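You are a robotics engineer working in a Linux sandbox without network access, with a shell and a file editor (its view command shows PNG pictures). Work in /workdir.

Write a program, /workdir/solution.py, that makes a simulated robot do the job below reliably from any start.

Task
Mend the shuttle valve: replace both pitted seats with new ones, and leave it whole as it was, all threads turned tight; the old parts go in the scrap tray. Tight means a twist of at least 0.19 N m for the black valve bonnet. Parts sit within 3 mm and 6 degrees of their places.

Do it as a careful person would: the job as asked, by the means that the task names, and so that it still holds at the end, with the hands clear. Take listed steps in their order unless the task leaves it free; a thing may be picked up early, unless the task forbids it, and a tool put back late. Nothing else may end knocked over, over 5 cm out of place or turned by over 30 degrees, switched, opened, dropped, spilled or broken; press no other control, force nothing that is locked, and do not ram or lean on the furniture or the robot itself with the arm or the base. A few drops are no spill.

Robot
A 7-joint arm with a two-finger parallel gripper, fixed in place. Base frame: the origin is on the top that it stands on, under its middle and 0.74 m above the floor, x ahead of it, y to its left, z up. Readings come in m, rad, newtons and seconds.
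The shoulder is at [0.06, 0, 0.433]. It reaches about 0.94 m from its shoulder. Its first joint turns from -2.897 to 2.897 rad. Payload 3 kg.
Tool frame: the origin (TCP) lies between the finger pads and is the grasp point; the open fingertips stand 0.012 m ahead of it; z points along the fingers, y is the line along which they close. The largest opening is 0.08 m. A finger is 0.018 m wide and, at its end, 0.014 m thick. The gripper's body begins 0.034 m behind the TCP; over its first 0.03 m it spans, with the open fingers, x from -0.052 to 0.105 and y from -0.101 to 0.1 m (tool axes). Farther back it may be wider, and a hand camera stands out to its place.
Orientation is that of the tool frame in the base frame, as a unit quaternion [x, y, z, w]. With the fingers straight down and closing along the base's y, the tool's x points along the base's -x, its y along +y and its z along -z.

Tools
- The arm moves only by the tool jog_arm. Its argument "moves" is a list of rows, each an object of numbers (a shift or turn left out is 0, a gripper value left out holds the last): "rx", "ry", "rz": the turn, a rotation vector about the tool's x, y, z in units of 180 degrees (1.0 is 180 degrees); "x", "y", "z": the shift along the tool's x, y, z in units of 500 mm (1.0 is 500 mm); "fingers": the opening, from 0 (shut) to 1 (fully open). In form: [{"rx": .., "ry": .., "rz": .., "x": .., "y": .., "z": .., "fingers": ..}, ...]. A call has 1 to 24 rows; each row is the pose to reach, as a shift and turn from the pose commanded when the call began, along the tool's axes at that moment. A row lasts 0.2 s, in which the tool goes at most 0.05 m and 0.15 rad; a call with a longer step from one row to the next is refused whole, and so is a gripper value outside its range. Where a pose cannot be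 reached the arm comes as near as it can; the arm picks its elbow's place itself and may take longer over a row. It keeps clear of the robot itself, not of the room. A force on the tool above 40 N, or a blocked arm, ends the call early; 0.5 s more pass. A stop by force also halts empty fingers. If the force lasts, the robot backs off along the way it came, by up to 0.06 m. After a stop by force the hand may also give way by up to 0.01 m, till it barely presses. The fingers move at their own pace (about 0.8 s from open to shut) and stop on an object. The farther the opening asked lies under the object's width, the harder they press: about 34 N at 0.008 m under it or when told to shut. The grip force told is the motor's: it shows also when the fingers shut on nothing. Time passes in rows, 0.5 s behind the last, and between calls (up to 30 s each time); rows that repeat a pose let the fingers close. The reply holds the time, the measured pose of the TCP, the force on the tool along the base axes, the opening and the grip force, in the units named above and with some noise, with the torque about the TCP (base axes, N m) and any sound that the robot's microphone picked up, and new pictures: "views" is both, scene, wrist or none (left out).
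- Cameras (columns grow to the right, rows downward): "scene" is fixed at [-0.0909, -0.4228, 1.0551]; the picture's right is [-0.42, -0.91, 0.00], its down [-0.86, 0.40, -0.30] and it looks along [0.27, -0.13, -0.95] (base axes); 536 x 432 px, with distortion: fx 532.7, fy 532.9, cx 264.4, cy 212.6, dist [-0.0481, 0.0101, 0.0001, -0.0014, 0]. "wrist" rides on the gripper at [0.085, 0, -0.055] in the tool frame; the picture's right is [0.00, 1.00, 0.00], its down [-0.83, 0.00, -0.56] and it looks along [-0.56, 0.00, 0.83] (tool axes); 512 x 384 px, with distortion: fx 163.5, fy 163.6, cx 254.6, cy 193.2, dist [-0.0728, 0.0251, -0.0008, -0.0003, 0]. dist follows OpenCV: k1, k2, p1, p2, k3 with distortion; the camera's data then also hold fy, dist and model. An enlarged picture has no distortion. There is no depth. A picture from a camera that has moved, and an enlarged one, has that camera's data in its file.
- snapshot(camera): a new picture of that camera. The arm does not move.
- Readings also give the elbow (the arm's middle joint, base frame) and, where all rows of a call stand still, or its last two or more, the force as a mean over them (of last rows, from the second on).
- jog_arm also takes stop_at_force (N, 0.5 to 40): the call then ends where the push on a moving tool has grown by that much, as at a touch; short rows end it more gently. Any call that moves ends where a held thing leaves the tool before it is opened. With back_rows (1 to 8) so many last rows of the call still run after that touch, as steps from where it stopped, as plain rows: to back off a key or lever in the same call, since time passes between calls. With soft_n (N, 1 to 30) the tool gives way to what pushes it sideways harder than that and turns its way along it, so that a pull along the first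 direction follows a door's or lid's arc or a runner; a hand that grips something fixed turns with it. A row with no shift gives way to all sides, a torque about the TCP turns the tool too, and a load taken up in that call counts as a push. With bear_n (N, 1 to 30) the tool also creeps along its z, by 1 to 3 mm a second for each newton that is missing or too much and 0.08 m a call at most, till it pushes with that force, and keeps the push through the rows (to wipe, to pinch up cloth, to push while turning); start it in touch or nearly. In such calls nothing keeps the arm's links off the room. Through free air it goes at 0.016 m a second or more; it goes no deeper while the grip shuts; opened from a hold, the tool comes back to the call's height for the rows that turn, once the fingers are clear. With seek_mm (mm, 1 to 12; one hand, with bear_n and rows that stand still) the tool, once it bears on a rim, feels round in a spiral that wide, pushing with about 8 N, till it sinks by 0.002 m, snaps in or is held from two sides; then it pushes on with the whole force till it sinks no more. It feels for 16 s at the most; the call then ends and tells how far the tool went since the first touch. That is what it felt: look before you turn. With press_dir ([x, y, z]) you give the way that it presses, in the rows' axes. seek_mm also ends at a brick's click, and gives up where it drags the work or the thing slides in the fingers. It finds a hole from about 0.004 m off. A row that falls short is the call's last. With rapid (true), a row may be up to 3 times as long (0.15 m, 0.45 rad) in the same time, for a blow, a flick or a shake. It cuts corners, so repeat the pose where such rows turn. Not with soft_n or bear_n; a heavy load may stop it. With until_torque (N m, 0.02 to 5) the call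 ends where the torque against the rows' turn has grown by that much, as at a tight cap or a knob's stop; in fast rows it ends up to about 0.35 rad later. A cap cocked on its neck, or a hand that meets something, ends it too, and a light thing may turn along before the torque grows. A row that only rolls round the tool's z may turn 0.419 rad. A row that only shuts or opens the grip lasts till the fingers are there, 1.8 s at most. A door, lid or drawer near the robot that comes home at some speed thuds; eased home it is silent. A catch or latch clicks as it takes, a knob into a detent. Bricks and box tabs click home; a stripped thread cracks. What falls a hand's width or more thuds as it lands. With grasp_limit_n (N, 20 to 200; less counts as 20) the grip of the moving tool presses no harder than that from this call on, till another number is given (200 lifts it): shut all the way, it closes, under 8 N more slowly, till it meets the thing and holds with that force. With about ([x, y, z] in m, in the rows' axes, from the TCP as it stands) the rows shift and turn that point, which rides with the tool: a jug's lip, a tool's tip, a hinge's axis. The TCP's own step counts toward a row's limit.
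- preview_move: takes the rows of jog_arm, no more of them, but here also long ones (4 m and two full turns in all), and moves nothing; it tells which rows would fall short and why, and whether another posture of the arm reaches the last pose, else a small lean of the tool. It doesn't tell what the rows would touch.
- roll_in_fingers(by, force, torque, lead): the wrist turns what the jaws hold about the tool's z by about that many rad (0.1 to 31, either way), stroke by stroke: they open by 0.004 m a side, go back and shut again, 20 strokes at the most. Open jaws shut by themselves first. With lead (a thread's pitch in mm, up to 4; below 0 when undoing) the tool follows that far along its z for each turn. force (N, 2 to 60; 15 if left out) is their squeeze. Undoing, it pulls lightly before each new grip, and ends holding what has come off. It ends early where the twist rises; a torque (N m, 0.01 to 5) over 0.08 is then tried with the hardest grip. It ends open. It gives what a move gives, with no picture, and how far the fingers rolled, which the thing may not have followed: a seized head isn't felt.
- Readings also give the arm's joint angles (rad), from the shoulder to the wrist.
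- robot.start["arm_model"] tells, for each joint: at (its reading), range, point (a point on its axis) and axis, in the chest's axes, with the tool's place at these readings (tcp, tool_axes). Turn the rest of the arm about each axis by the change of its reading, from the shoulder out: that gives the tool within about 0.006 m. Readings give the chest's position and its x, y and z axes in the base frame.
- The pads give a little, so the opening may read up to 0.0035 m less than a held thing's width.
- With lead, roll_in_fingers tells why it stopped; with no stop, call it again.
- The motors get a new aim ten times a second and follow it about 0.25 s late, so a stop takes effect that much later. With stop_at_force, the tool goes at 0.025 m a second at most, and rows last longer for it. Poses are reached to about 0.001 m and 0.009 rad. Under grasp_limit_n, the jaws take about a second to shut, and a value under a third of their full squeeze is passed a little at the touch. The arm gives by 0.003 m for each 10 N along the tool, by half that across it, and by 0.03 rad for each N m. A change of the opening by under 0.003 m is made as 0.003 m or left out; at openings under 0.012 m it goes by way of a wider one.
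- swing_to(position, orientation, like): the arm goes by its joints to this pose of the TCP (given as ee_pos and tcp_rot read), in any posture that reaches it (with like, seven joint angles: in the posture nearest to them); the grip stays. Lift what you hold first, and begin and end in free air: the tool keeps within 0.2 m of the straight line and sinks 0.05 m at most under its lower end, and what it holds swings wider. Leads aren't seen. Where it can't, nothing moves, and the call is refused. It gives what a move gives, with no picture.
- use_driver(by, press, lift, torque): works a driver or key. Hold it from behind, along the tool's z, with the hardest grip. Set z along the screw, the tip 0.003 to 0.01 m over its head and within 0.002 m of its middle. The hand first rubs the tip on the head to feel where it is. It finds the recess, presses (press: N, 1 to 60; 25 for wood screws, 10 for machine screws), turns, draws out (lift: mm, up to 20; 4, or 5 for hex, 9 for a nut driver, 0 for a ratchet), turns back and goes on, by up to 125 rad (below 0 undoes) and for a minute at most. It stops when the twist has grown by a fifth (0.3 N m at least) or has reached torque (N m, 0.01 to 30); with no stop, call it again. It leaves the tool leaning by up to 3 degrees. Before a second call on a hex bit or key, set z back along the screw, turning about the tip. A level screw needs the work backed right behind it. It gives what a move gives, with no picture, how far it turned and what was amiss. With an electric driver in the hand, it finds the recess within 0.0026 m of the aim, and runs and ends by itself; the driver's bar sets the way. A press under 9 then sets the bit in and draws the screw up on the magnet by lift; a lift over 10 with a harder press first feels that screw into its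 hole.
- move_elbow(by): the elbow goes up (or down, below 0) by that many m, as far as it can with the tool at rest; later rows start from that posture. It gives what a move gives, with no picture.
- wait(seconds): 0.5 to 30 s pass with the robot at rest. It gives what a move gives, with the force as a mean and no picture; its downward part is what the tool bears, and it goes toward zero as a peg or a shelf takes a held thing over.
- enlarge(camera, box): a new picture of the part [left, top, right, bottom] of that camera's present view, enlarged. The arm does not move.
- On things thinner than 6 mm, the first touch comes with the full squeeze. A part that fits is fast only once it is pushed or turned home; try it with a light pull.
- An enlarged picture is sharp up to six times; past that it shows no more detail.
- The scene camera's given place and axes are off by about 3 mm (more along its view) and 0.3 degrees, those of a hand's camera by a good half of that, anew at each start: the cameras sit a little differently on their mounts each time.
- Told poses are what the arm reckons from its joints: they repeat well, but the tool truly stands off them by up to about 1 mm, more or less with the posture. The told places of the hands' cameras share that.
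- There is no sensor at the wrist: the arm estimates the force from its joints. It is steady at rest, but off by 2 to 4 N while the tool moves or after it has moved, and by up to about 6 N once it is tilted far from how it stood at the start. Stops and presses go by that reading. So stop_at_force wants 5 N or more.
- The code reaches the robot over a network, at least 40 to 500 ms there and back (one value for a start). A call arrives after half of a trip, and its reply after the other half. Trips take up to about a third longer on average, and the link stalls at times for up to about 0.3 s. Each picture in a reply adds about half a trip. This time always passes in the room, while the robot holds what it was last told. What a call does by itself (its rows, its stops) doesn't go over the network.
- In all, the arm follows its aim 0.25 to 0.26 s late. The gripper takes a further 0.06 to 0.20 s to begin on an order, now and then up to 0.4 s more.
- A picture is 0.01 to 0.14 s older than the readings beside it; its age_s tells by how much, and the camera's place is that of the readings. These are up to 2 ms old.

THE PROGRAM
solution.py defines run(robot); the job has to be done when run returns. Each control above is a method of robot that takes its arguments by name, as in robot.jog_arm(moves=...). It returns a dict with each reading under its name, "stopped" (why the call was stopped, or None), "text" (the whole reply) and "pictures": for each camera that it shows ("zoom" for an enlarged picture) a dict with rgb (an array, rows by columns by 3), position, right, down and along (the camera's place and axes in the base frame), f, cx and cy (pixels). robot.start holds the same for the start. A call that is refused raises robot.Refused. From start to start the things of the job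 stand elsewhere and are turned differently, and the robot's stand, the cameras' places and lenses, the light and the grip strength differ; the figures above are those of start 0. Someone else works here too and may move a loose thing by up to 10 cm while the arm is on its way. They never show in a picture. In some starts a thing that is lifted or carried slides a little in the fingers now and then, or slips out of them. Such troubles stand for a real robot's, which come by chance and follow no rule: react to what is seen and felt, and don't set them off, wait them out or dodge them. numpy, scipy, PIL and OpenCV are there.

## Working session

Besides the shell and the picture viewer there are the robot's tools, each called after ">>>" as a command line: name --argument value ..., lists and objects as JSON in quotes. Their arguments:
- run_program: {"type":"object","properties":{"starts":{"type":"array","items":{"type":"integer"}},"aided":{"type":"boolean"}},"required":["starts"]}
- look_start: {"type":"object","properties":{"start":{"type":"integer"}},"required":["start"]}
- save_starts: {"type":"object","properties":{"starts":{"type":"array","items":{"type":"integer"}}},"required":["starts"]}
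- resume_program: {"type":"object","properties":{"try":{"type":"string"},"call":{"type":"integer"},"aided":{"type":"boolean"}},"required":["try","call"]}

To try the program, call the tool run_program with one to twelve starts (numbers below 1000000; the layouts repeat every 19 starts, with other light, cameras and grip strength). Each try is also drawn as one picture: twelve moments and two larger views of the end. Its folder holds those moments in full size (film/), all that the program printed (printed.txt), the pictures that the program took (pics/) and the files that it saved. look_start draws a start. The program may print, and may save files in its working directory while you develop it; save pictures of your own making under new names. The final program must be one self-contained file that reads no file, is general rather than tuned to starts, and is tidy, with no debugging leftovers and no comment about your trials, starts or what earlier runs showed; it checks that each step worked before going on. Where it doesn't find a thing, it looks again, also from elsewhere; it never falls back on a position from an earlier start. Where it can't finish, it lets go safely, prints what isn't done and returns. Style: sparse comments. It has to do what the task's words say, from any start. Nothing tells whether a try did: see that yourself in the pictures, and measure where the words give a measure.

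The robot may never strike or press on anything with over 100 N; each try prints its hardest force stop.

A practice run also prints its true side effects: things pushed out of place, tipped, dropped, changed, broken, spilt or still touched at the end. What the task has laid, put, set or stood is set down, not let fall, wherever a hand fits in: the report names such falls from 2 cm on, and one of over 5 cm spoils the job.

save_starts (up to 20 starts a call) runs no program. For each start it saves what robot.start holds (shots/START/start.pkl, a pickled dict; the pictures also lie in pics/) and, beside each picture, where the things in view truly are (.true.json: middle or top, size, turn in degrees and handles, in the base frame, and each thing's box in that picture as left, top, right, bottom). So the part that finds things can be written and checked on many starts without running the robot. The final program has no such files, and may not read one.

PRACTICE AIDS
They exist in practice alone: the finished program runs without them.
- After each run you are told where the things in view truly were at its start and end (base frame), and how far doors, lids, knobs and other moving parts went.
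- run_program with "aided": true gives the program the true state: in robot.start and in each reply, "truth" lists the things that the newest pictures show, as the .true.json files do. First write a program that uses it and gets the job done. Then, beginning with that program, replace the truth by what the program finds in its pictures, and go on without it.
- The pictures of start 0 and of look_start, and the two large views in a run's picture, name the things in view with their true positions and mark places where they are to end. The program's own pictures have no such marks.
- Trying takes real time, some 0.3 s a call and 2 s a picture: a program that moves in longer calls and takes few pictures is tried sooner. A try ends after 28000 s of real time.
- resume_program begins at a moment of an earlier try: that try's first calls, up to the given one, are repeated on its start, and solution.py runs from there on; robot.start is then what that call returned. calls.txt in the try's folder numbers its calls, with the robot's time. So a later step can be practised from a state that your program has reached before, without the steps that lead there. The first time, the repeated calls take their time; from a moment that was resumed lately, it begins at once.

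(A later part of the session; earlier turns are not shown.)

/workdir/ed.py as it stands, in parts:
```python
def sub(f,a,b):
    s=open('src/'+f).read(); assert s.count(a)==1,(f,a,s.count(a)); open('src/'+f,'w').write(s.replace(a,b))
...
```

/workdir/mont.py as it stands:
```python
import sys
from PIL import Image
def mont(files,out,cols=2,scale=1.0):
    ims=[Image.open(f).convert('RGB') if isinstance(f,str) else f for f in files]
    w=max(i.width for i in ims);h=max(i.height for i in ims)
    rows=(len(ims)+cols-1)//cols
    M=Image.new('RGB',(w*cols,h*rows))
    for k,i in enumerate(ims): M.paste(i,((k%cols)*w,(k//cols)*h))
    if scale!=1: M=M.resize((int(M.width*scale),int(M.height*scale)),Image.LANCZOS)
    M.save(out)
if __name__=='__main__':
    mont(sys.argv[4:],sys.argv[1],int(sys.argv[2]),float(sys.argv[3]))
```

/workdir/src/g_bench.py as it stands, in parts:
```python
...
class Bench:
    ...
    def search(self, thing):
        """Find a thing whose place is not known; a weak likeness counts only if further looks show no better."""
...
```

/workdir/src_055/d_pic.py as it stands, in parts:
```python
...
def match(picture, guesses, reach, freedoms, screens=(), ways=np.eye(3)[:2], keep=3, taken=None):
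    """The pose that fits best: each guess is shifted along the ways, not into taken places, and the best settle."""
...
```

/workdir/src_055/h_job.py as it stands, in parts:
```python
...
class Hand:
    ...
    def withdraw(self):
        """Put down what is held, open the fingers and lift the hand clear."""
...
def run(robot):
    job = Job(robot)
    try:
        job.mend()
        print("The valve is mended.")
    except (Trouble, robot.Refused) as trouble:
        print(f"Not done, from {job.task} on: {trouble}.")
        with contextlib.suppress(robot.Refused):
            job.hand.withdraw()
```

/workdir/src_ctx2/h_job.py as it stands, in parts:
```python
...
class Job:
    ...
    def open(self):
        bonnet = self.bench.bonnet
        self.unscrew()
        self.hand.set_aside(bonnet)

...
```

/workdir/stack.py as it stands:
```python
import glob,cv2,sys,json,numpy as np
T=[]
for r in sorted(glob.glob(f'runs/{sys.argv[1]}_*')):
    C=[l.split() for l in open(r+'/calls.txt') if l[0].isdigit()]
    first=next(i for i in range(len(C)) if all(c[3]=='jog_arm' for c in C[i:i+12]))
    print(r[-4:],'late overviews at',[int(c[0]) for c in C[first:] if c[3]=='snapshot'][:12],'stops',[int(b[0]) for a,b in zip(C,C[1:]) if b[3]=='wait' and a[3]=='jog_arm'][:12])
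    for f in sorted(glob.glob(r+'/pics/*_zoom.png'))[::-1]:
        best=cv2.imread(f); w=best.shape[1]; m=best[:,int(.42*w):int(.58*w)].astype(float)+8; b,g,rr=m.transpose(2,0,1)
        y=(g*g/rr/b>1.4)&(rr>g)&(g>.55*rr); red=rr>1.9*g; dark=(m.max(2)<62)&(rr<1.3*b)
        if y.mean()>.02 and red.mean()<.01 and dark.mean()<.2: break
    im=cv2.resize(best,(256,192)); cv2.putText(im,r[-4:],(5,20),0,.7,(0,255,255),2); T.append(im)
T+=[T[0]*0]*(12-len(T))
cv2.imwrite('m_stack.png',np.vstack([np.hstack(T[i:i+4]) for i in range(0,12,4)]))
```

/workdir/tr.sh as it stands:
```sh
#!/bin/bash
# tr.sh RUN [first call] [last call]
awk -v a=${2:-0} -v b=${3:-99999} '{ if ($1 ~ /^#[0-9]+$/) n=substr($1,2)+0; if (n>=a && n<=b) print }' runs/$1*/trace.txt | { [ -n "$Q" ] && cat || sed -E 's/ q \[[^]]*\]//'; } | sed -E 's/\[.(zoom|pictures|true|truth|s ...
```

>>> run_program --starts '[358,362,363,364,365,366,367,368,369,370,371,372]' --aided true

```text
start 358: the program ran to its end; ended at 639 s after 360 calls; force stops 0; side effects: none; picture: runs/057_start358/film.png
truly, at the start (base frame, m): new seat middle [0.125, 0.788, 0.011], turned -47.0 degrees; new seat middle [0.18, 0.487, 0.011], turned -22.0 degrees; black valve bonnet middle [0.145, 0.36, 0.099], turned -90.0 degrees; red bonnet cap middle [0.145, 0.36, 0.139], turned -90.0 degrees; scrap tray top [0.298, 0.634, 0.004], turned -174.0 degrees
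truly, at the end (base frame, m): black valve bonnet middle [0.145, 0.36, 0.099], turned 30.0 degrees; red bonnet cap middle [0.145, 0.36, 0.139], turned 30.0 degrees; pitted seat middle [0.277, 0.602, 0.015], turned -155.0 degrees; pitted seat middle [0.276, 0.633, 0.015], turned -113.0 degrees; scrap tray top [0.298, 0.634, 0.004], turned -174.0 degrees; scrap tray middle [0.298, 0.634, 0.014], turned -174.0 degrees; shuttle valve leaflet middle [0.57, 0.492, 0.133], turned -93.0 degrees
!! pick new upper seat a part slipped out of the fingers # 229
found new upper seat [171.0, 492.0, 11.0] tilt 0 # 238
The valve is mended.

start 362: the program ran to its end; ended at 544 s after 322 calls; force stops 0; side effects: none; picture: runs/057_start362/film.png
truly, at the start (base frame, m): new seat middle [0.326, 0.539, 0.011], turned -98.0 degrees; new seat middle [0.287, 0.302, 0.011], turned 118.0 degrees; black valve bonnet middle [0.255, 0.69, 0.099], turned 90.0 degrees; red bonnet cap middle [0.255, 0.69, 0.139], turned 90.0 degrees; scrap tray top [0.272, 0.19, 0.004], turned 22.0 degrees; scrap tray middle [0.272, 0.19, 0.014], turned 22.0 degrees
truly, at the end (base frame, m): black valve bonnet middle [0.255, 0.69, 0.099], turned 70.0 degrees; red bonnet cap middle [0.255, 0.69, 0.139], turned 70.0 degrees; pitted seat middle [0.283, 0.193, 0.015], turned 32.0 degrees; pitted seat middle [0.315, 0.207, 0.015], turned -19.0 degrees; scrap tray top [0.272, 0.19, 0.004], turned 22.0 degrees; scrap tray middle [0.272, 0.19, 0.014], turned 22.0 degrees
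The valve is mended.

start 363: the program ran to its end; ended at 562 s after 337 calls; force stops 0; side effects: none; picture: runs/057_start363/film.png
truly, at the start (base frame, m): new seat middle [0.631, 0.073, 0.011], turned 37.0 degrees; new seat middle [0.427, 0.103, 0.011], turned 108.0 degrees; black valve bonnet middle [0.64, 0.195, 0.099], turned 0.0 degrees; red bonnet cap middle [0.64, 0.195, 0.139], turned 0.0 degrees; scrap tray top [0.156, 0.278, 0.004], turned -118.0 degrees
truly, at the end (base frame, m): black valve bonnet middle [0.64, 0.195, 0.099], turned 100.0 degrees; red bonnet cap middle [0.64, 0.195, 0.139], turned 100.0 degrees; pitted seat middle [0.16, 0.288, 0.015], turned -135.0 degrees; pitted seat middle [0.179, 0.322, 0.015], turned 141.0 degrees; scrap tray top [0.156, 0.278, 0.004], turned -118.0 degrees; scrap tray middle [0.156, 0.278, 0.014], turned -118.0 degrees
The valve is mended.

start 364: the program ran to its end; ended at 1567 s after 1027 calls; force stops 0; side effects: sv worn0 was dropped, not set down; picture: runs/057_start364/film.png
truly, at the start (base frame, m): new seat middle [0.165, -0.337, 0.011], turned 86.0 degrees; new seat middle [0.179, -0.421, 0.011], turned 98.0 degrees; black valve bonnet middle [0.145, -0.69, 0.099], turned -90.0 degrees; red bonnet cap middle [0.145, -0.69, 0.139], turned -90.0 degrees; scrap tray top [0.002, -0.33, 0.004], turned -62.0 degrees
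truly, at the end (base frame, m): new seat middle [0.165, -0.337, 0.011], turned 86.0 degrees; brass shuttle middle [0.135, -0.51, 0.025], turned 157.0 degrees; new seat middle [0.179, -0.421, 0.011], turned 98.0 degrees; black valve bonnet middle [0.06, -0.469, 0.044], turned 10.0 degrees; red bonnet cap middle [0.06, -0.469, 0.085], turned 10.0 degrees; pitted seat middle [-0.041, -1.187, 0.01], turned 16.0 degrees; pitted seat middle [-0.018, -0.356, 0.015], turned -81.0 degrees; scrap tray top [0.002, -0.33, 0.004], turned -62.0 degrees; scrap tray middle [0.002, -0.33, 0.014], turned -62.0 degrees; shuttle valve leaflet middle [0.389, -0.593, 0.133], turned -83.0 degrees
!! pick old lower seat a part slipped out of the fingers # 165
found old lower seat [146.0, -690.0, 69.0] tilt 0 # 176
!! pick old lower seat a part slipped out of the fingers # 188
!! search old lower seat the old lower seat is not to be seen # 380
!! search old lower seat the old lower seat is not to be seen # 597
!! search old lower seat the old lower seat is not to be seen # 801
!! search old lower seat the old lower seat is not to be seen # 998
Not done, from putting the old lower seat in the tray on: the old lower seat is not to be seen.

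start 365: the program ran to its end; ended at 585 s after 336 calls; force stops 0; side effects: none; picture: runs/057_start365/film.png
truly, at the start (base frame, m): new seat middle [0.59, 0.411, 0.011], turned -178.0 degrees; new seat middle [0.435, 0.241, 0.011], turned 9.0 degrees; black valve bonnet middle [0.31, 0.255, 0.099], turned 180.0 degrees; red bonnet cap middle [0.31, 0.255, 0.139], turned 180.0 degrees; scrap tray top [0.862, 0.18, 0.004], turned -15.0 degrees
truly, at the end (base frame, m): black valve bonnet middle [0.31, 0.255, 0.099], turned -50.0 degrees; red bonnet cap middle [0.31, 0.255, 0.139], turned -50.0 degrees; pitted seat middle [0.831, 0.16, 0.015], turned 95.0 degrees; pitted seat middle [0.813, 0.192, 0.015], turned 35.0 degrees; scrap tray top [0.862, 0.18, 0.004], turned -15.0 degrees; scrap tray middle [0.862, 0.18, 0.014], turned -15.0 degrees; shuttle valve leaflet middle [0.453, -0.015, 0.133], turned 169.0 degrees
The valve is mended.

start 366: the program ran to its end; ended at 537 s after 318 calls; force stops 0; side effects: none; picture: runs/057_start366/film.png
truly, at the start (base frame, m): new seat middle [0.17, 0.615, 0.011], turned 39.0 degrees; new seat middle [0.315, 0.659, 0.011], turned 33.0 degrees; black valve bonnet middle [0.195, 0.36, 0.099], turned -90.0 degrees; red bonnet cap middle [0.195, 0.36, 0.139], turned -90.0 degrees; scrap tray top [0.329, 0.545, 0.004], turned -85.0 degrees
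truly, at the end (base frame, m): black valve bonnet middle [0.195, 0.36, 0.099], turned 70.0 degrees; red bonnet cap middle [0.195, 0.36, 0.139], turned 70.0 degrees; pitted seat middle [0.328, 0.568, 0.015], turned -125.0 degrees; pitted seat middle [0.332, 0.521, 0.015], turned -104.0 degrees; scrap tray top [0.329, 0.545, 0.004], turned -85.0 degrees; scrap tray middle [0.329, 0.545, 0.014], turned -85.0 degrees; shuttle valve leaflet middle [0.575, 0.54, 0.133], turned -83.0 degrees
The valve is mended.

start 367: the program ran to its end; ended at 609 s after 361 calls; force stops 0; side effects: none; picture: runs/057_start367/film.png
truly, at the start (base frame, m): new seat middle [0.663, 0.446, 0.011], turned -9.0 degrees; new seat middle [0.637, 0.522, 0.011], turned -95.0 degrees; black valve bonnet middle [0.392, 0.117, 0.099], turned -135.0 degrees; red bonnet cap middle [0.392, 0.117, 0.139], turned -135.0 degrees; scrap tray top [0.844, 0.347, 0.004], turned -138.0 degrees
truly, at the end (base frame, m): black valve bonnet middle [0.392, 0.117, 0.099], turned -10.0 degrees; pitted seat middle [0.843, 0.345, 0.015], turned 68.0 degrees; pitted seat middle [0.812, 0.316, 0.015], turned -24.0 degrees; scrap tray top [0.844, 0.347, 0.004], turned -138.0 degrees; scrap tray middle [0.844, 0.347, 0.014], turned -138.0 degrees; shuttle valve leaflet middle [0.843, 0.036, 0.133], turned -124.0 degrees
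!! pick new lower seat a part slipped out of the fingers # 166
found new lower seat [664.0, 446.0, 11.0] tilt 0 # 175
The valve is mended.

start 368: the program ran to its end; ended at 547 s after 321 calls; force stops 0; side effects: none; picture: runs/057_start368/film.png
truly, at the start (base frame, m): new seat middle [0.526, 0.077, 0.011], turned 111.0 degrees; new seat middle [0.349, 0.264, 0.011], turned -167.0 degrees; black valve bonnet middle [0.392, 0.117, 0.099], turned -135.0 degrees; red bonnet cap middle [0.392, 0.117, 0.139], turned -135.0 degrees; scrap tray top [0.806, 0.404, 0.004], turned 80.0 degrees
truly, at the end (base frame, m): pitted seat middle [0.806, 0.421, 0.015], turned -50.0 degrees; pitted seat middle [0.776, 0.383, 0.015], turned -86.0 degrees; scrap tray top [0.805, 0.405, 0.004], turned 80.0 degrees; scrap tray middle [0.805, 0.405, 0.014], turned 80.0 degrees; shuttle valve leaflet middle [0.815, 0.098, 0.133], turned -130.0 degrees
The valve is mended.

start 369: the program ran to its end; ended at 641 s after 371 calls; force stops 0; side effects: none; picture: runs/057_start369/film.png
truly, at the start (base frame, m): new seat middle [0.689, 0.447, 0.011], turned 85.0 degrees; new seat middle [0.433, 0.234, 0.011], turned 147.0 degrees; black valve bonnet middle [0.31, 0.255, 0.099], turned 180.0 degrees; red bonnet cap middle [0.31, 0.255, 0.139], turned 180.0 degrees; scrap tray top [0.764, 0.176, 0.004], turned -174.0 degrees
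truly, at the end (base frame, m): black valve bonnet middle [0.31, 0.255, 0.099], turned -170.0 degrees; red bonnet cap middle [0.31, 0.255, 0.139], turned -170.0 degrees; pitted seat middle [0.751, 0.175, 0.015], turned -175.0 degrees; pitted seat middle [0.742, 0.145, 0.015], turned 145.0 degrees; scrap tray top [0.764, 0.176, 0.004], turned -174.0 degrees; scrap tray middle [0.764, 0.176, 0.014], turned -174.0 degrees; shuttle valve leaflet middle [0.508, -0.133, 0.133], turned 173.0 degrees
!! discard old lower seat a part slipped out of the fingers # 143
found old lower seat [614.0, 254.0, 11.0] tilt 0 # 152
found new upper seat [628.0, 465.0, 11.0] tilt 0 # 237
The valve is mended.

start 370: the program ran to its end; ended at 561 s after 322 calls; force stops 0; side effects: none; picture: runs/057_start370/film.png
truly, at the start (base frame, m): new seat middle [0.381, 0.327, 0.011], turned -176.0 degrees; new seat middle [0.682, 0.424, 0.011], turned -125.0 degrees; black valve bonnet middle [0.392, 0.117, 0.099], turned -135.0 degrees; red bonnet cap middle [0.392, 0.117, 0.139], turned -135.0 degrees; scrap tray top [0.825, 0.298, 0.004], turned -143.0 degrees; shuttle valve leaflet middle [0.653, -0.063, 0.133], turned -132.0 degrees
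truly, at the end (base frame, m): black valve bonnet middle [0.392, 0.117, 0.099], turned 0.0 degrees; red bonnet cap middle [0.392, 0.117, 0.139], turned 0.0 degrees; pitted seat middle [0.822, 0.293, 0.015], turned -54.0 degrees; pitted seat middle [0.787, 0.267, 0.015], turned 143.0 degrees; scrap tray top [0.825, 0.298, 0.004], turned -143.0 degrees; scrap tray middle [0.825, 0.298, 0.014], turned -143.0 degrees; shuttle valve leaflet middle [0.653, -0.063, 0.133], turned -132.0 degrees
The valve is mended.

start 371: the program ran to its end; ended at 679 s after 328 calls; force stops 0; side effects: none; picture: runs/057_start371/film.png
truly, at the start (base frame, m): new seat middle [0.269, -0.248, 0.011], turned 151.0 degrees; new seat middle [0.049, -0.535, 0.011], turned -91.0 degrees; black valve bonnet middle [0.145, -0.69, 0.099], turned -90.0 degrees; red bonnet cap middle [0.145, -0.69, 0.139], turned -90.0 degrees; scrap tray top [0.014, -0.369, 0.004], turned -48.0 degrees; shuttle valve leaflet middle [0.518, -0.518, 0.133], turned -106.0 degrees; scrap tray middle [0.014, -0.369, 0.014], turned -48.0 degrees
truly, at the end (base frame, m): black valve bonnet middle [0.145, -0.69, 0.099], turned -100.0 degrees; red bonnet cap middle [0.145, -0.69, 0.139], turned -100.0 degrees; pitted seat middle [0.008, -0.408, 0.015], turned -30.0 degrees; pitted seat middle [0.029, -0.387, 0.015], turned -98.0 degrees; scrap tray top [0.014, -0.369, 0.004], turned -48.0 degrees; scrap tray middle [0.014, -0.369, 0.014], turned -48.0 degrees
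The valve is mended.

start 372: the program ran to its end; ended at 800 s after 408 calls; force stops 0; side effects: none; picture: runs/057_start372/film.png
truly, at the start (base frame, m): new seat middle [0.221, 0.702, 0.011], turned -95.0 degrees; new seat middle [0.252, 0.52, 0.011], turned -175.0 degrees; black valve bonnet middle [0.145, 0.31, 0.099], turned -90.0 degrees; red bonnet cap middle [0.145, 0.31, 0.139], turned -90.0 degrees; scrap tray top [0.014, 0.585, 0.004], turned 177.0 degrees; shuttle valve leaflet middle [0.406, 0.563, 0.133], turned -94.0 degrees
truly, at the end (base frame, m): black valve bonnet middle [0.145, 0.31, 0.099], turned 50.0 degrees; red bonnet cap middle [0.145, 0.31, 0.139], turned 50.0 degrees; pitted seat middle [-0.021, 0.586, 0.015], turned -164.0 degrees; pitted seat middle [0.051, 0.584, 0.015], turned -113.0 degrees; scrap tray top [0.014, 0.585, 0.004], turned 177.0 degrees; scrap tray middle [0.014, 0.585, 0.014], turned 177.0 degrees; shuttle valve leaflet middle [0.406, 0.563, 0.133], turned -94.0 degrees
found new lower seat [180.0, 468.0, 11.0] tilt 0 # 177
!! insert new lower seat a part slipped out of the fingers # 190
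found new lower seat [169.0, 455.0, 11.0] tilt 0 # 215
The valve is mended.
```

```bash
cd /workdir && W=140 ./tr.sh 057_start364 161 166; W=200 ./tr.sh 057_start364 183 190; cat > slips.py <<'P'
import glob,re
for f in sorted(glob.glob('runs/0[345]*_start*/trace.txt')):
    r=f.split('/')[1]
    if r[:3] not in('030','032','033','040','041','042','052','054','056','057'): continue
    L=open(f).read().split('\n'); P=open(f.replace('trace','printed')).read().split('\n')
    for i,l in enumerate(P):
        m=re.match(r'!! (\w+) (.*) a part slipped.*# (\d+)',l)
        if not m: continue
        t=next(x for x in L if x.startswith('  #%s '%m[3])); p=eval(re.search(r'\[[^]]*\]',t)[0])
        n=next((x for x in P[i+1:] if x.startswith('found '+m[2]) or 'not to be seen' in x),''); q=re.search(r'\[[^]]*\]',n)
        d=((eval(q[0])[0]/1e3-p[0])**2+(eval(q[0])[1]/1e3-p[1])**2)**.5 if q else 9
        print(r[:3],r[9:],m[1],m[2],'z%.3f'%p[2],'d%.2f'%d)
P
python slips.py | sort -t d -k99 | awk '{print $NF,$0}' | sort | cut -d' ' -f2- | paste - - 
```

```text
 #161 jog_a [0.1454,-0.6909,0.1004] F [1.2,0.7,0.2] g 0.0437  
 #162 jog_a [0.1464,-0.6907,0.0809] F [-0.3,0.6,-0.1] g 0.0437  
 #163 jog_a [0.1463,-0.6905,0.0805] F [-0.1,1.0,-0.1] g 0.0225  
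 #164 jog_a [0.1466,-0.6907,0.0952] F [1.4,0.8,0.6] g 0.0 stopped in row 1: the force on the tool changed by as much a 
 #165 wait [0.1464,-0.6905,0.095] F [1.5,1.1,0.1] g 0.0  
!! pick a part slipped out of the fingers
== withdraw
 #166 jog_a [0.1467,-0.6899,0.1998] F [1.1,-0.1,-1.0] g 0.0  
== doubt 
 #183 jog_a [0.1453,-0.6909,0.0999] F [0.6,0.2,1.0] g 0.0439  
 #184 jog_a [0.1455,-0.6908,0.0802] F [1.0,0.2,0.3] g 0.0439  
 #185 jog_a [0.1455,-0.6908,0.0804] F [0.9,0.2,0.7] g 0.0228  
 #186 jog_a [0.1454,-0.6906,0.0955] F [0.8,1.3,-2.2] g 0.0228  
 #187 jog_a [0.1451,-0.6908,0.1429] F [-0.1,-0.4,-1.3] g 0.0 stopped in row 5: the held thing left the tool; the commande 
 #188 wait [0.1452,-0.6908,0.1426] F [-0.1,-0.5,-1.6] g 0.0  
!! pick a part slipped out of the fingers
== withdraw
 #189 jog_a [0.145,-0.6906,0.2006] F [0.7,1.2,-0.5] g 0.0  
== doubt 
 #190 jog_a [0.145,-0.6905,0.2003] F [0.7,1.2,-0.5] g 0.08  
== search old lower seat
030 98 pick old upper seat z0.156 d0.00	033 208 pick old lower seat z0.132 d0.00
040 304 pick shuttle z0.094 d0.00	040 307 pick new upper seat z0.035 d0.00
041 312 pick shuttle z0.149 d0.00	041 313 pick shuttle z0.173 d0.00
041 316 discard old upper seat z0.197 d0.00	052 320 pick shuttle z0.059 d0.00
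052 335 discard old lower seat z0.232 d0.00	054 340 pick shuttle z0.120 d0.00
054 340 pick shuttle z0.122 d0.00	054 340 pick shuttle z0.156 d0.00
056 360 pick new lower seat z0.041 d0.00	057 364 pick old lower seat z0.095 d0.00
057 367 pick new lower seat z0.037 d0.00	030 98 pick new lower seat z0.113 d0.01
040 304 pick shuttle z0.094 d0.01	052 335 insert shuttle z0.150 d0.01
052 337 insert shuttle z0.085 d0.01	052 776 pick new lower seat z0.042 d0.01
054 345 pick new lower seat z0.133 d0.01	057 358 pick new upper seat z0.074 d0.01
057 369 discard old lower seat z0.150 d0.01	057 372 insert new lower seat z0.120 d0.01
032 104 pick new lower seat z0.107 d0.02	032 104 pick new lower seat z0.111 d0.02
032 104 set_aside new lower seat z0.152 d0.02	033 210 insert new upper seat z0.161 d0.02
030 95 insert shuttle z0.086 d0.03	054 344 pick new upper seat z0.088 d0.03
030 96 insert new upper seat z0.177 d0.04	040 307 insert new upper seat z0.172 d0.04
052 776 pick new upper seat z0.091 d0.04	040 307 set_aside new upper seat z0.167 d0.05
030 98 pick new lower seat z0.132 d0.06	032 106 insert new lower seat z0.199 d0.08
030 99 insert shuttle z0.086 d0.09	041 316 pick shuttle z0.131 d0.09
030 97 discard old upper seat z0.132 d0.12	041 323 pick shuttle z0.102 d0.17
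056 358 discard old upper seat z0.182 d0.29	056 353 insert new upper seat z0.280 d0.39
057 364 pick old lower seat z0.143 d9.00	
```

```bash
cd /workdir && grep "match BONNET" runs/057_start368/trace.txt | tail -1 | cut -c1-110; python - <<'P'
from ed import *
sub('h_job.py','''        with contextlib.suppress(robot.Refused):
            job.hand.withdraw()''','''    with contextlib.suppress(robot.Refused):
        job.hand.withdraw()''')
P
./build.sh final && awk 'length>120' solution.py; tail -10 solution.py; md5sum solution.py; cp solution.py final_058.py; rm -rf src_058; cp -r src src_058
```

```text
     match BONNET sup 0.60 foot [392.6, 117.2, 54.1] d [0.3, -0.0, 0.1] tilt 0.0 yaw -58.8 g/b 1.06 

def run(robot):
    job = Job(robot)
    try:
        job.mend()
        print("The valve is mended.")
    except (Trouble, robot.Refused) as trouble:
        print(f"Not done, from {job.task} on: {trouble}.")
    with contextlib.suppress(robot.Refused):
        job.hand.withdraw()
e1fd556870331d2ebd7fc055977e2944  solution.py
```

>>> run_program --starts '[1013,1014,1015,1016,1017,1018,1019,1020,1021,1022,1023,1024]'

```text
start 1013: the program ran to its end; ended at 642 s after 378 calls; force stops 0; side effects: none; picture: runs/058_start1013/film.png
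truly, at the start (base frame, m): new seat middle [0.663, 0.446, 0.011], turned -9.0 degrees; new seat middle [0.637, 0.522, 0.011], turned -95.0 degrees; black valve bonnet middle [0.392, 0.117, 0.099], turned -135.0 degrees; red bonnet cap middle [0.392, 0.117, 0.139], turned -135.0 degrees; scrap tray top [0.844, 0.347, 0.004], turned -138.0 degrees
truly, at the end (base frame, m): black valve bonnet middle [0.392, 0.117, 0.099], turned -100.0 degrees; red bonnet cap middle [0.392, 0.117, 0.139], turned -100.0 degrees; pitted seat middle [0.843, 0.303, 0.015], turned 37.0 degrees; pitted seat middle [0.813, 0.308, 0.015], turned -32.0 degrees; scrap tray top [0.846, 0.338, 0.004], turned -136.0 degrees; scrap tray middle [0.846, 0.338, 0.014], turned -136.0 degrees; shuttle valve leaflet middle [0.843, 0.036, 0.133], turned -124.0 degrees
The valve is mended.

start 1014: the program ran to its end; ended at 532 s after 324 calls; force stops 0; side effects: none; picture: runs/058_start1014/film.png
truly, at the start (base frame, m): new seat middle [0.526, 0.077, 0.011], turned 111.0 degrees; new seat middle [0.349, 0.264, 0.011], turned -167.0 degrees; black valve bonnet middle [0.392, 0.117, 0.099], turned -135.0 degrees; red bonnet cap middle [0.392, 0.117, 0.139], turned -135.0 degrees; scrap tray top [0.806, 0.404, 0.004], turned 80.0 degrees
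truly, at the end (base frame, m): black valve bonnet middle [0.392, 0.117, 0.099], turned -120.0 degrees; red bonnet cap middle [0.392, 0.117, 0.139], turned -120.0 degrees; pitted seat middle [0.806, 0.424, 0.015], turned -42.0 degrees; pitted seat middle [0.778, 0.385, 0.015], turned -85.0 degrees; scrap tray top [0.806, 0.404, 0.004], turned 80.0 degrees; scrap tray middle [0.806, 0.404, 0.014], turned 80.0 degrees; shuttle valve leaflet middle [0.815, 0.098, 0.133], turned -130.0 degrees
The valve is mended.

start 1015: the program ran to its end; ended at 1771 s after 1171 calls; force stops 0; side effects: sv seat1 on the floor; picture: runs/058_start1015/film.png
truly, at the start (base frame, m): new seat middle [0.689, 0.447, 0.011], turned 85.0 degrees; new seat middle [0.433, 0.234, 0.011], turned 147.0 degrees; black valve bonnet middle [0.31, 0.255, 0.099], turned 180.0 degrees; red bonnet cap middle [0.31, 0.255, 0.139], turned 180.0 degrees; scrap tray top [0.764, 0.176, 0.004], turned -174.0 degrees
truly, at the end (base frame, m): new seat middle [0.689, 0.447, 0.011], turned 85.0 degrees; brass shuttle middle [0.493, 0.266, 0.025], turned 95.0 degrees; black valve bonnet middle [0.552, 0.13, 0.019], turned -76.0 degrees; red bonnet cap middle [0.592, 0.137, 0.018], turned -76.0 degrees; pitted seat middle [0.743, 0.174, 0.015], turned 167.0 degrees; pitted seat middle [0.743, 0.144, 0.015], turned 145.0 degrees; scrap tray top [0.764, 0.176, 0.004], turned -174.0 degrees; scrap tray middle [0.764, 0.176, 0.014], turned -174.0 degrees; shuttle valve leaflet middle [0.508, -0.133, 0.133], turned 173.0 degrees
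Not done, from fitting the new lower seat on: the hand cannot get at the new lower seat.

start 1016: the program ran to its end; ended at 604 s after 342 calls; force stops 0; side effects: none; picture: runs/058_start1016/film.png
truly, at the start (base frame, m): new seat middle [0.381, 0.327, 0.011], turned -176.0 degrees; new seat middle [0.682, 0.424, 0.011], turned -125.0 degrees; black valve bonnet middle [0.392, 0.117, 0.099], turned -135.0 degrees; red bonnet cap middle [0.392, 0.117, 0.139], turned -135.0 degrees; scrap tray top [0.825, 0.298, 0.004], turned -143.0 degrees
truly, at the end (base frame, m): black valve bonnet middle [0.392, 0.117, 0.099], turned 0.0 degrees; red bonnet cap middle [0.392, 0.117, 0.139], turned 0.0 degrees; pitted seat middle [0.821, 0.272, 0.015], turned -85.0 degrees; pitted seat middle [0.785, 0.266, 0.015], turned 142.0 degrees; scrap tray top [0.825, 0.298, 0.004], turned -143.0 degrees; scrap tray middle [0.825, 0.298, 0.014], turned -143.0 degrees; shuttle valve leaflet middle [0.653, -0.063, 0.133], turned -132.0 degrees
The valve is mended.

start 1017: the program ran to its end; ended at 572 s after 331 calls; force stops 0; side effects: none; picture: runs/058_start1017/film.png
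truly, at the start (base frame, m): new seat middle [0.269, -0.248, 0.011], turned 151.0 degrees; new seat middle [0.049, -0.535, 0.011], turned -91.0 degrees; black valve bonnet middle [0.145, -0.69, 0.099], turned -90.0 degrees; red bonnet cap middle [0.145, -0.69, 0.139], turned -90.0 degrees; scrap tray top [0.014, -0.369, 0.004], turned -48.0 degrees; shuttle valve leaflet middle [0.518, -0.518, 0.133], turned -106.0 degrees; scrap tray middle [0.014, -0.369, 0.014], turned -48.0 degrees
truly, at the end (base frame, m): black valve bonnet middle [0.145, -0.69, 0.099], turned 10.0 degrees; red bonnet cap middle [0.145, -0.69, 0.139], turned 10.0 degrees; pitted seat middle [-0.001, -0.398, 0.015], turned -69.0 degrees; pitted seat middle [0.03, -0.388, 0.015], turned -90.0 degrees; scrap tray top [0.014, -0.369, 0.004], turned -48.0 degrees; scrap tray middle [0.014, -0.369, 0.014], turned -48.0 degrees
The valve is mended.

start 1018: the program ran to its end; ended at 654 s after 351 calls; force stops 0; side effects: none; picture: runs/058_start1018/film.png
truly, at the start (base frame, m): new seat middle [0.222, 0.702, 0.011], turned -95.0 degrees; new seat middle [0.252, 0.52, 0.011], turned -175.0 degrees; black valve bonnet middle [0.145, 0.31, 0.099], turned -90.0 degrees; red bonnet cap middle [0.145, 0.31, 0.139], turned -90.0 degrees; scrap tray top [0.014, 0.585, 0.004], turned 177.0 degrees; shuttle valve leaflet middle [0.406, 0.563, 0.133], turned -94.0 degrees
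truly, at the end (base frame, m): black valve bonnet middle [0.145, 0.31, 0.099], turned 60.0 degrees; red bonnet cap middle [0.145, 0.31, 0.139], turned 60.0 degrees; pitted seat middle [0.051, 0.583, 0.015], turned -173.0 degrees; pitted seat middle [-0.01, 0.588, 0.015], turned -94.0 degrees; scrap tray top [0.014, 0.585, 0.004], turned 177.0 degrees; scrap tray middle [0.014, 0.585, 0.014], turned 177.0 degrees; shuttle valve leaflet middle [0.406, 0.563, 0.133], turned -94.0 degrees
The valve is mended.

start 1019: the program ran to its end; ended at 562 s after 335 calls; force stops 0; side effects: none; picture: runs/058_start1019/film.png
truly, at the start (base frame, m): new seat middle [0.087, -0.573, 0.011], turned 55.0 degrees; new seat middle [0.19, -0.36, 0.011], turned -102.0 degrees; black valve bonnet middle [0.145, -0.69, 0.099], turned -90.0 degrees; red bonnet cap middle [0.145, -0.69, 0.139], turned -90.0 degrees; scrap tray top [0.273, -0.154, 0.004], turned -74.0 degrees
truly, at the end (base frame, m): black valve bonnet middle [0.145, -0.69, 0.099], turned -100.0 degrees; red bonnet cap middle [0.145, -0.69, 0.139], turned -100.0 degrees; pitted seat middle [0.307, -0.171, 0.015], turned 36.0 degrees; pitted seat middle [0.288, -0.201, 0.015], turned -2.0 degrees; scrap tray top [0.273, -0.154, 0.004], turned -74.0 degrees; scrap tray middle [0.273, -0.154, 0.014], turned -74.0 degrees; shuttle valve leaflet middle [0.403, -0.585, 0.133], turned -69.0 degrees
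The valve is mended.

start 1020: the program ran to its end; ended at 755 s after 352 calls; force stops 0; side effects: none; picture: runs/058_start1020/film.png
truly, at the start (base frame, m): new seat middle [0.323, -0.552, 0.011], turned 151.0 degrees; new seat middle [0.323, -0.366, 0.011], turned 147.0 degrees; black valve bonnet middle [0.152, -0.286, 0.099], turned 135.0 degrees; red bonnet cap middle [0.152, -0.286, 0.139], turned 135.0 degrees; scrap tray top [0.4, -0.725, 0.004], turned 159.0 degrees; shuttle valve leaflet middle [0.0, -0.58, 0.133], turned 154.0 degrees
truly, at the end (base frame, m): black valve bonnet middle [0.152, -0.286, 0.099], turned 160.0 degrees; red bonnet cap middle [0.152, -0.286, 0.139], turned 160.0 degrees; pitted seat middle [0.389, -0.721, 0.015], turned -106.0 degrees; pitted seat middle [0.388, -0.69, 0.015], turned 104.0 degrees; scrap tray top [0.4, -0.725, 0.004], turned 159.0 degrees; scrap tray middle [0.4, -0.725, 0.014], turned 159.0 degrees; shuttle valve leaflet middle [0.0, -0.58, 0.133], turned 154.0 degrees
The valve is mended.

start 1021: the program ran to its end; ended at 542 s after 320 calls; force stops 0; side effects: none; picture: runs/058_start1021/film.png
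truly, at the start (base frame, m): new seat middle [0.184, -0.65, 0.011], turned 109.0 degrees; new seat middle [0.042, -0.531, 0.011], turned -123.0 degrees; black valve bonnet middle [0.308, -0.668, 0.099], turned -45.0 degrees; red bonnet cap middle [0.308, -0.668, 0.139], turned -45.0 degrees; scrap tray top [0.219, -0.418, 0.004], turned 83.0 degrees; scrap tray middle [0.219, -0.418, 0.014], turned 83.0 degrees; shuttle valve leaflet middle [0.497, -0.287, 0.133], turned -52.0 degrees
truly, at the end (base frame, m): black valve bonnet middle [0.308, -0.668, 0.099], turned -60.0 degrees; red bonnet cap middle [0.308, -0.668, 0.139], turned -60.0 degrees; pitted seat middle [0.22, -0.396, 0.015], turned -12.0 degrees; pitted seat middle [0.214, -0.442, 0.015], turned -51.0 degrees; scrap tray top [0.219, -0.418, 0.004], turned 83.0 degrees; scrap tray middle [0.219, -0.418, 0.014], turned 83.0 degrees; shuttle valve leaflet middle [0.497, -0.287, 0.133], turned -52.0 degrees
The valve is mended.

start 1022: the program ran to its end; ended at 587 s after 347 calls; force stops 0; side effects: none; picture: runs/058_start1022/film.png
truly, at the start (base frame, m): new seat middle [0.295, 0.168, 0.011], turned -159.0 degrees; new seat middle [0.273, 0.227, 0.011], turned 29.0 degrees; black valve bonnet middle [0.527, 0.449, 0.099], turned 45.0 degrees; red bonnet cap middle [0.527, 0.449, 0.139], turned 45.0 degrees; scrap tray top [0.501, 0.192, 0.004], turned 111.0 degrees; scrap tray middle [0.501, 0.192, 0.014], turned 111.0 degrees
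truly, at the end (base frame, m): black valve bonnet middle [0.527, 0.449, 0.099], turned 40.0 degrees; red bonnet cap middle [0.527, 0.449, 0.139], turned 40.0 degrees; pitted seat middle [0.494, 0.213, 0.015], turned 30.0 degrees; pitted seat middle [0.509, 0.17, 0.015], turned 16.0 degrees; scrap tray top [0.501, 0.192, 0.004], turned 111.0 degrees; scrap tray middle [0.501, 0.192, 0.014], turned 111.0 degrees
The valve is mended.

start 1023: the program ran to its end; ended at 577 s after 320 calls; force stops 0; side effects: none; picture: runs/058_start1023/film.png
truly, at the start (base frame, m): new seat middle [0.125, 0.788, 0.011], turned -47.0 degrees; new seat middle [0.18, 0.487, 0.011], turned -22.0 degrees; black valve bonnet middle [0.145, 0.36, 0.099], turned -90.0 degrees; red bonnet cap middle [0.145, 0.36, 0.139], turned -90.0 degrees; scrap tray top [0.298, 0.634, 0.004], turned -174.0 degrees
truly, at the end (base frame, m): black valve bonnet middle [0.145, 0.36, 0.099], turned -90.0 degrees; red bonnet cap middle [0.145, 0.36, 0.139], turned -90.0 degrees; pitted seat middle [0.288, 0.603, 0.015], turned -154.0 degrees; pitted seat middle [0.275, 0.631, 0.015], turned -113.0 degrees; scrap tray top [0.298, 0.634, 0.004], turned -174.0 degrees; scrap tray middle [0.298, 0.634, 0.014], turned -174.0 degrees; shuttle valve leaflet middle [0.57, 0.492, 0.133], turned -93.0 degrees
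The valve is mended.

start 1024: the program ran to its end; ended at 553 s after 329 calls; force stops 0; side effects: none; picture: runs/058_start1024/film.png
truly, at the start (base frame, m): new seat middle [0.182, -0.468, 0.011], turned -46.0 degrees; new seat middle [0.109, -0.263, 0.011], turned -24.0 degrees; black valve bonnet middle [0.145, -0.69, 0.099], turned -90.0 degrees; red bonnet cap middle [0.145, -0.69, 0.139], turned -90.0 degrees; scrap tray top [0.21, -0.304, 0.004], turned -89.0 degrees
truly, at the end (base frame, m): black valve bonnet middle [0.145, -0.69, 0.099], turned 10.0 degrees; red bonnet cap middle [0.145, -0.69, 0.139], turned 10.0 degrees; pitted seat middle [0.182, -0.33, 0.015], turned -70.0 degrees; pitted seat middle [0.226, -0.328, 0.015], turned -70.0 degrees; scrap tray top [0.21, -0.304, 0.004], turned -89.0 degrees; scrap tray middle [0.21, -0.304, 0.014], turned -89.0 degrees; shuttle valve leaflet middle [0.462, -0.601, 0.133], turned -87.0 degrees
The valve is mended.
```

View /workdir/runs/058_start1015/film.png

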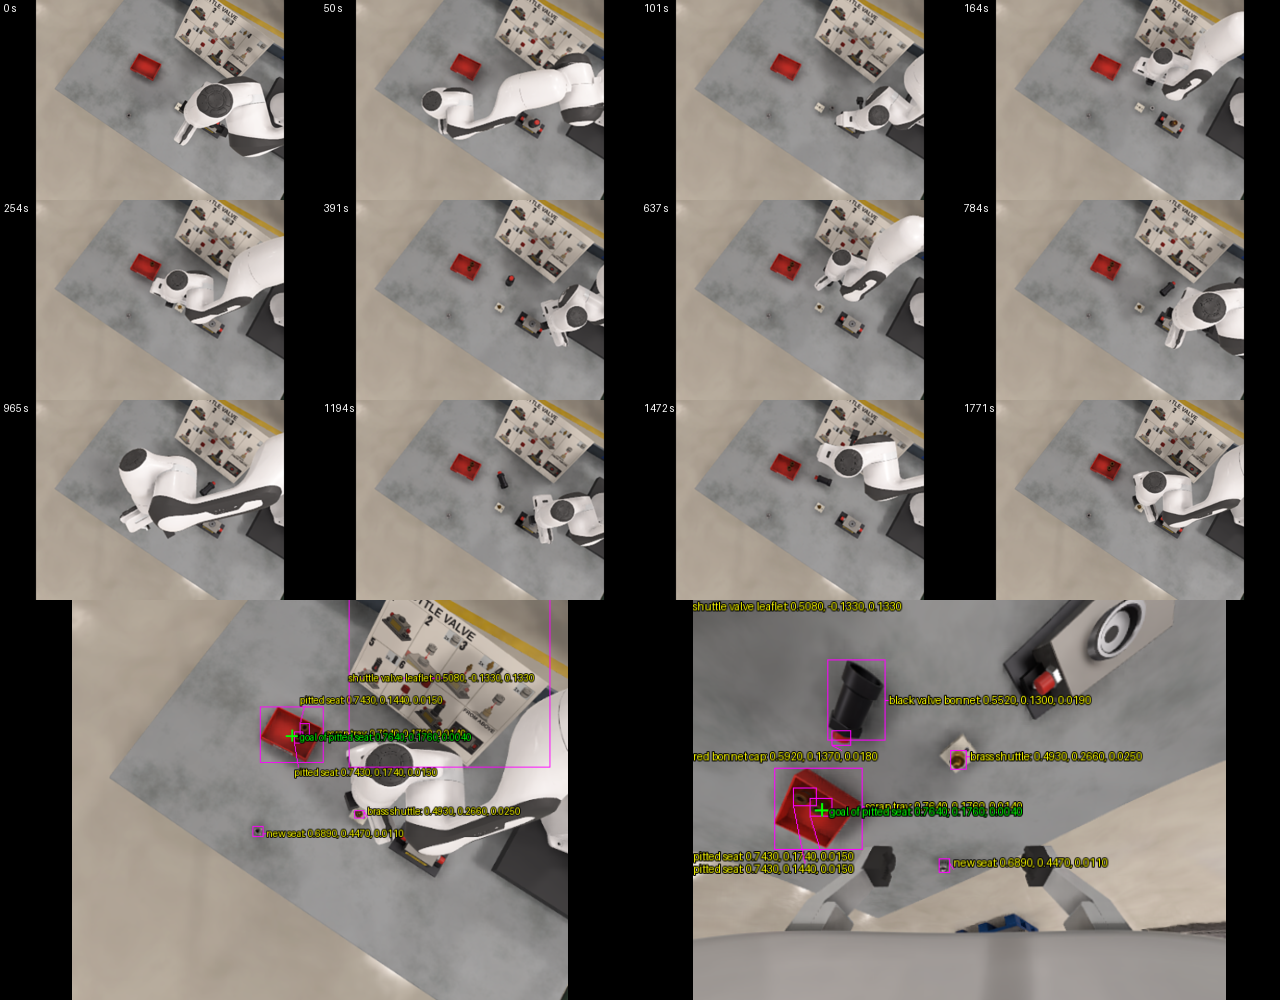

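```bash
cd /workdir && python stack.py 058; sed -n '150,215p' runs/058_start1015/calls.txt | awk '{printf "%s:%s:%s ",$1,int($2),substr($4,1,3)}'
```

```text
1013 late overviews at [127, 153] stops [121, 148]
1014 late overviews at [] stops [125, 172, 175, 177]
1015 late overviews at [170, 193, 223, 240, 267, 296, 323, 335, 369, 409, 418, 441] stops [165, 404]
1016 late overviews at [] stops [175, 178, 180]
1017 late overviews at [] stops [106, 153, 176]
1018 late overviews at [] stops [37, 88, 113, 138, 175, 181, 184, 186, 209, 236]
1019 late overviews at [] stops []
1020 late overviews at [] stops [38, 87, 114, 140, 177, 204, 255, 262, 266]
1021 late overviews at [] stops [146]
1022 late overviews at [75] stops [70, 154]
1023 late overviews at [] stops [125]
1024 late overviews at [] stops []
150:266:jog 151:268:jog 152:268:enl 153:269:jog 154:270:jog 155:273:swi 156:274:wai 157:274:enl 158:276:jog 159:276:enl 160:277:jog 161:279:jog 162:280:jog 163:281:jog 164:283:jog 165:284:wai 166:288:jog 167:289:jog 168:293:swi 169:294:wai 170:294:sna 171:294:enl 172:296:enl 173:297:enl 174:298:enl 175:300:enl 176:301:enl 177:302:enl 178:303:enl 179:305:enl 180:306:enl 181:307:enl 182:309:enl 183:310:enl 184:311:enl 185:313:enl 186:314:enl 187:318:swi 188:319:swi 189:320:wai 190:321:enl 191:325:swi 192:326:wai 193:326:sna 194:326:enl 195:328:enl 196:329:enl 197:330:enl 198:332:enl 199:333:enl 200:334:enl 201:335:enl 202:337:enl 203:338:enl 204:340:enl 205:342:enl 206:343:enl 207:344:enl 208:346:enl 209:347:enl 210:351:swi 211:352:wai 212:352:enl 213:356:swi 214:358:swi 215:361:swi 
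```

```bash
cd /workdir && ls runs/058_start1015/pics/*wrist.png | head -9 | tr '\n' ' '; ls runs/058_start1015/film; f=$(ls runs/058_start1015/pics/*wrist.png | awk -F'[/_]' '$5>150' | sort -t/ -k4 -n | head -2); python mont.py m.png 2 1.2 $f; echo $f
```

```text
runs/058_start1015/pics/000_wrist.png runs/058_start1015/pics/003_wrist.png runs/058_start1015/pics/008_wrist.png runs/058_start1015/pics/012_wrist.png runs/058_start1015/pics/017_wrist.png runs/058_start1015/pics/023_wrist.png runs/058_start1015/pics/036_wrist.png runs/058_start1015/pics/1010_wrist.png runs/058_start1015/pics/1033_wrist.png 00_0s.png
01_50s.png
02_101s.png
03_164s.png
04_254s.png
05_391s.png
06_637s.png
07_784s.png
08_965s.png
09_1194s.png
10_1472s.png
11_1771s.png
runs/058_start1015/pics/204_wrist.png runs/058_start1015/pics/229_wrist.png
```

View /workdir/m.png

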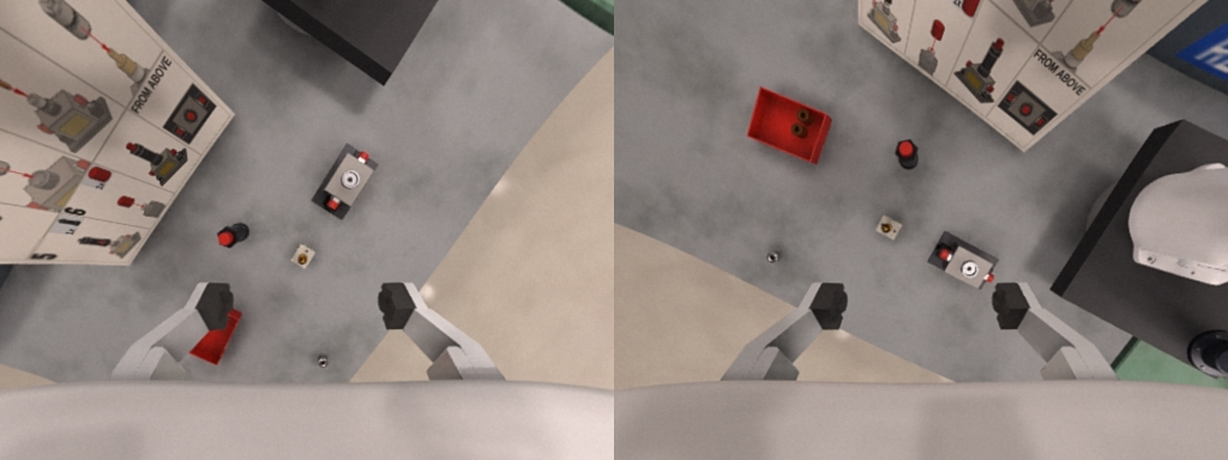

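```bash
cd /workdir && for r in 042_start330 054_start348; do echo $r; awk '/== discard/{on=1} /== pick/{on=0} on' runs/$r/trace.txt | grep -v "match SEAT.*d \[[-0-9., ]*\] tilt [0-9.]* yaw [-0-9.]* g/b [0-9.]* ANY\|wait" | sed -E 's/ q \[[^]]*\]//; s/ Mz [-0-9.]+//; s/ t [0-9.]+ / /; s/, /,/g; s/^ +//; s/ g\/b.*//' | cut -c1-110 | head -40; done
```

```text
042_start330
== discard old upper seat
#92 swing [0.6292,0.2698,0.1841] F [0.1,-0.2,1.0] g 0.0233  
#93 swing [0.7721,0.3854,0.1284] F [-0.4,1.0,-0.1] g 0.0233  
match SEAT sup 0.74 foot [778.4,384.3,114.4] d [-0.0,0.0,4.8] tilt 25.7 yaw 170.4
match SEAT sup 0.74 foot [778.3,384.3,114.3] d [-0.1,0.0,-0.2] tilt 25.6 yaw 170.4
match TRAY sup 0.56 foot [806.1,403.2,0.2] d [1.2,-0.7,0.1] tilt 0.0 yaw 80.7
== lower   
#97 jog_a [0.7731,0.3846,0.0547] F [-1.3,-0.2,0.9] g 0.0233  
#98 jog_a [0.7732,0.3842,0.0254] F [0.7,0.6,0.4] g 0.0233  
#99 jog_a [0.7726,0.3841,0.0226] F [0.3,0.8,0.3] g 0.0233  
== let_go old upper seat 
#100 jog_a [0.7736,0.3841,0.0227] F [0.0,0.6,1.0] g 0.0385  
#101 jog_a [0.7728,0.3841,0.0609] F [-0.5,-0.3,0.4] g 0.0385  
match SEAT sup 0.73 foot [781.5,382.4,3.8] d [6.9,-1.7,-0.2] tilt 0.0 yaw 170.4
#103 jog_a [0.7724,0.3837,0.131] F [-0.7,0.1,0.7] g 0.0385  
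== discard old lower seat
#140 swing [0.6476,0.2672,0.1612] F [-1.6,0.7,0.9] g 0.0229  
#141 swing [0.776,0.4289,0.1345] F [-2.1,-1.4,1.7] g 0.0229  
match SEAT sup 0.81 foot [788.4,433.5,116.2] d [-0.0,0.1,5.2] tilt 34.6 yaw -159.8
match SEAT sup 0.80 foot [788.3,433.5,116.2] d [-0.0,-0.0,-0.1] tilt 34.6 yaw -159.9
match TRAY sup 0.44 foot [806.6,404.9,0.2] d [0.5,1.7,-0.0] tilt 0.0 yaw 80.3
== lower   
#145 jog_a [0.777,0.4308,0.0605] F [0.1,-0.4,4.6] g 0.0229  
#146 jog_a [0.7763,0.4306,0.0307] F [0.5,-0.4,2.6] g 0.0229  
#147 jog_a [0.7767,0.4307,0.0285] F [0.2,-0.3,2.7] g 0.0229  
== let_go old lower seat 
#148 jog_a [0.7767,0.4307,0.0287] F [0.0,-0.9,2.8] g 0.0381  
#149 jog_a [0.7759,0.4303,0.0604] F [-2.2,0.0,2.8] g 0.0381  
match SEAT sup 0.67 foot [789.4,439.5,3.4] d [6.3,6.2,-0.6] tilt 0.0 yaw -159.6
#151 jog_a [0.7761,0.4309,0.1321] F [-0.9,0.4,3.6] g 0.0381  
054_start348
== discard old upper seat
#94 swing [0.6448,0.2452,0.181] F [-1.7,0.0,-0.7] g 0.0233  
#95 swing [0.8078,0.3153,0.1269] F [-1.5,2.3,0.1] g 0.0233  
match SEAT sup 0.81 foot [811.1,317.8,112.9] d [-0.2,-0.4,5.1] tilt 17.4 yaw -138.6
match SEAT sup 0.82 foot [811.1,317.8,112.9] d [0.0,-0.0,0.0] tilt 17.4 yaw -138.7
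match TRAY sup 0.48 foot [845.3,346.4,0.2] d [0.2,-1.1,0.1] tilt 0.0 yaw -137.6
== lower   
#99 jog_a [0.8096,0.3141,0.0536] F [-0.3,0.1,-0.4] g 0.0233  
#100 jog_a [0.809,0.3129,0.0241] F [0.2,0.6,-1.3] g 0.0233  
#101 jog_a [0.8089,0.3129,0.0217] F [0.5,-0.1,0.6] g 0.0233  
== let_go old upper seat 
#102 jog_a [0.8087,0.3131,0.0212] F [-0.2,-0.2,-0.4] g 0.0385  
#103 jog_a [0.8086,0.3125,0.0603] F [0.8,0.3,0.0] g 0.0385  
match SEAT sup 0.72 foot [811.5,318.1,4.1] d [1.6,4.0,0.1] tilt 0.0 yaw -138.7
#105 jog_a [0.809,0.3134,0.1315] F [-1.1,1.4,-0.4] g 0.0385  
== discard old lower seat
#142 swing [0.6566,0.2395,0.1613] F [0.8,0.9,-1.3] g 0.0231  
#143 swing [0.8332,0.3006,0.1354] F [-2.3,1.0,-0.4] g 0.0231  
match SEAT sup 0.80 foot [842.7,302.5,114.8] d [0.3,-0.1,4.7] tilt 26.2 yaw -167.3
match SEAT sup 0.79 foot [842.8,302.4,114.8] d [0.0,-0.0,0.0] tilt 26.2 yaw -167.4
match TRAY sup 0.58 foot [845.7,346.6,0.2] d [0.4,0.2,-0.0] tilt 0.0 yaw -138.3
== lower   
#147 jog_a [0.8327,0.3013,0.0608] F [0.7,0.9,-0.1] g 0.0231  
#148 jog_a [0.8327,0.301,0.0442] F [-1.4,0.3,-1.2] g 0.0231  
#149 jog_a [0.833,0.301,0.0435] F [-2.1,-0.2,2.6] g 0.0231  
== let_go old lower seat 
#150 jog_a [0.8329,0.3011,0.044] F [-1.3,0.5,-0.4] g 0.0381  
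#151 jog_a [0.8321,0.3006,0.0613] F [-0.2,0.6,-0.8] g 0.0381  
match SEAT sup 0.69 foot [845.0,302.6,4.3] d [7.6,0.8,0.3] tilt 0.0 yaw -168.0
#153 jog_a [0.8318,0.3007,0.1311] F [-0.2,-0.9,-0.7] g 0.0381  
```

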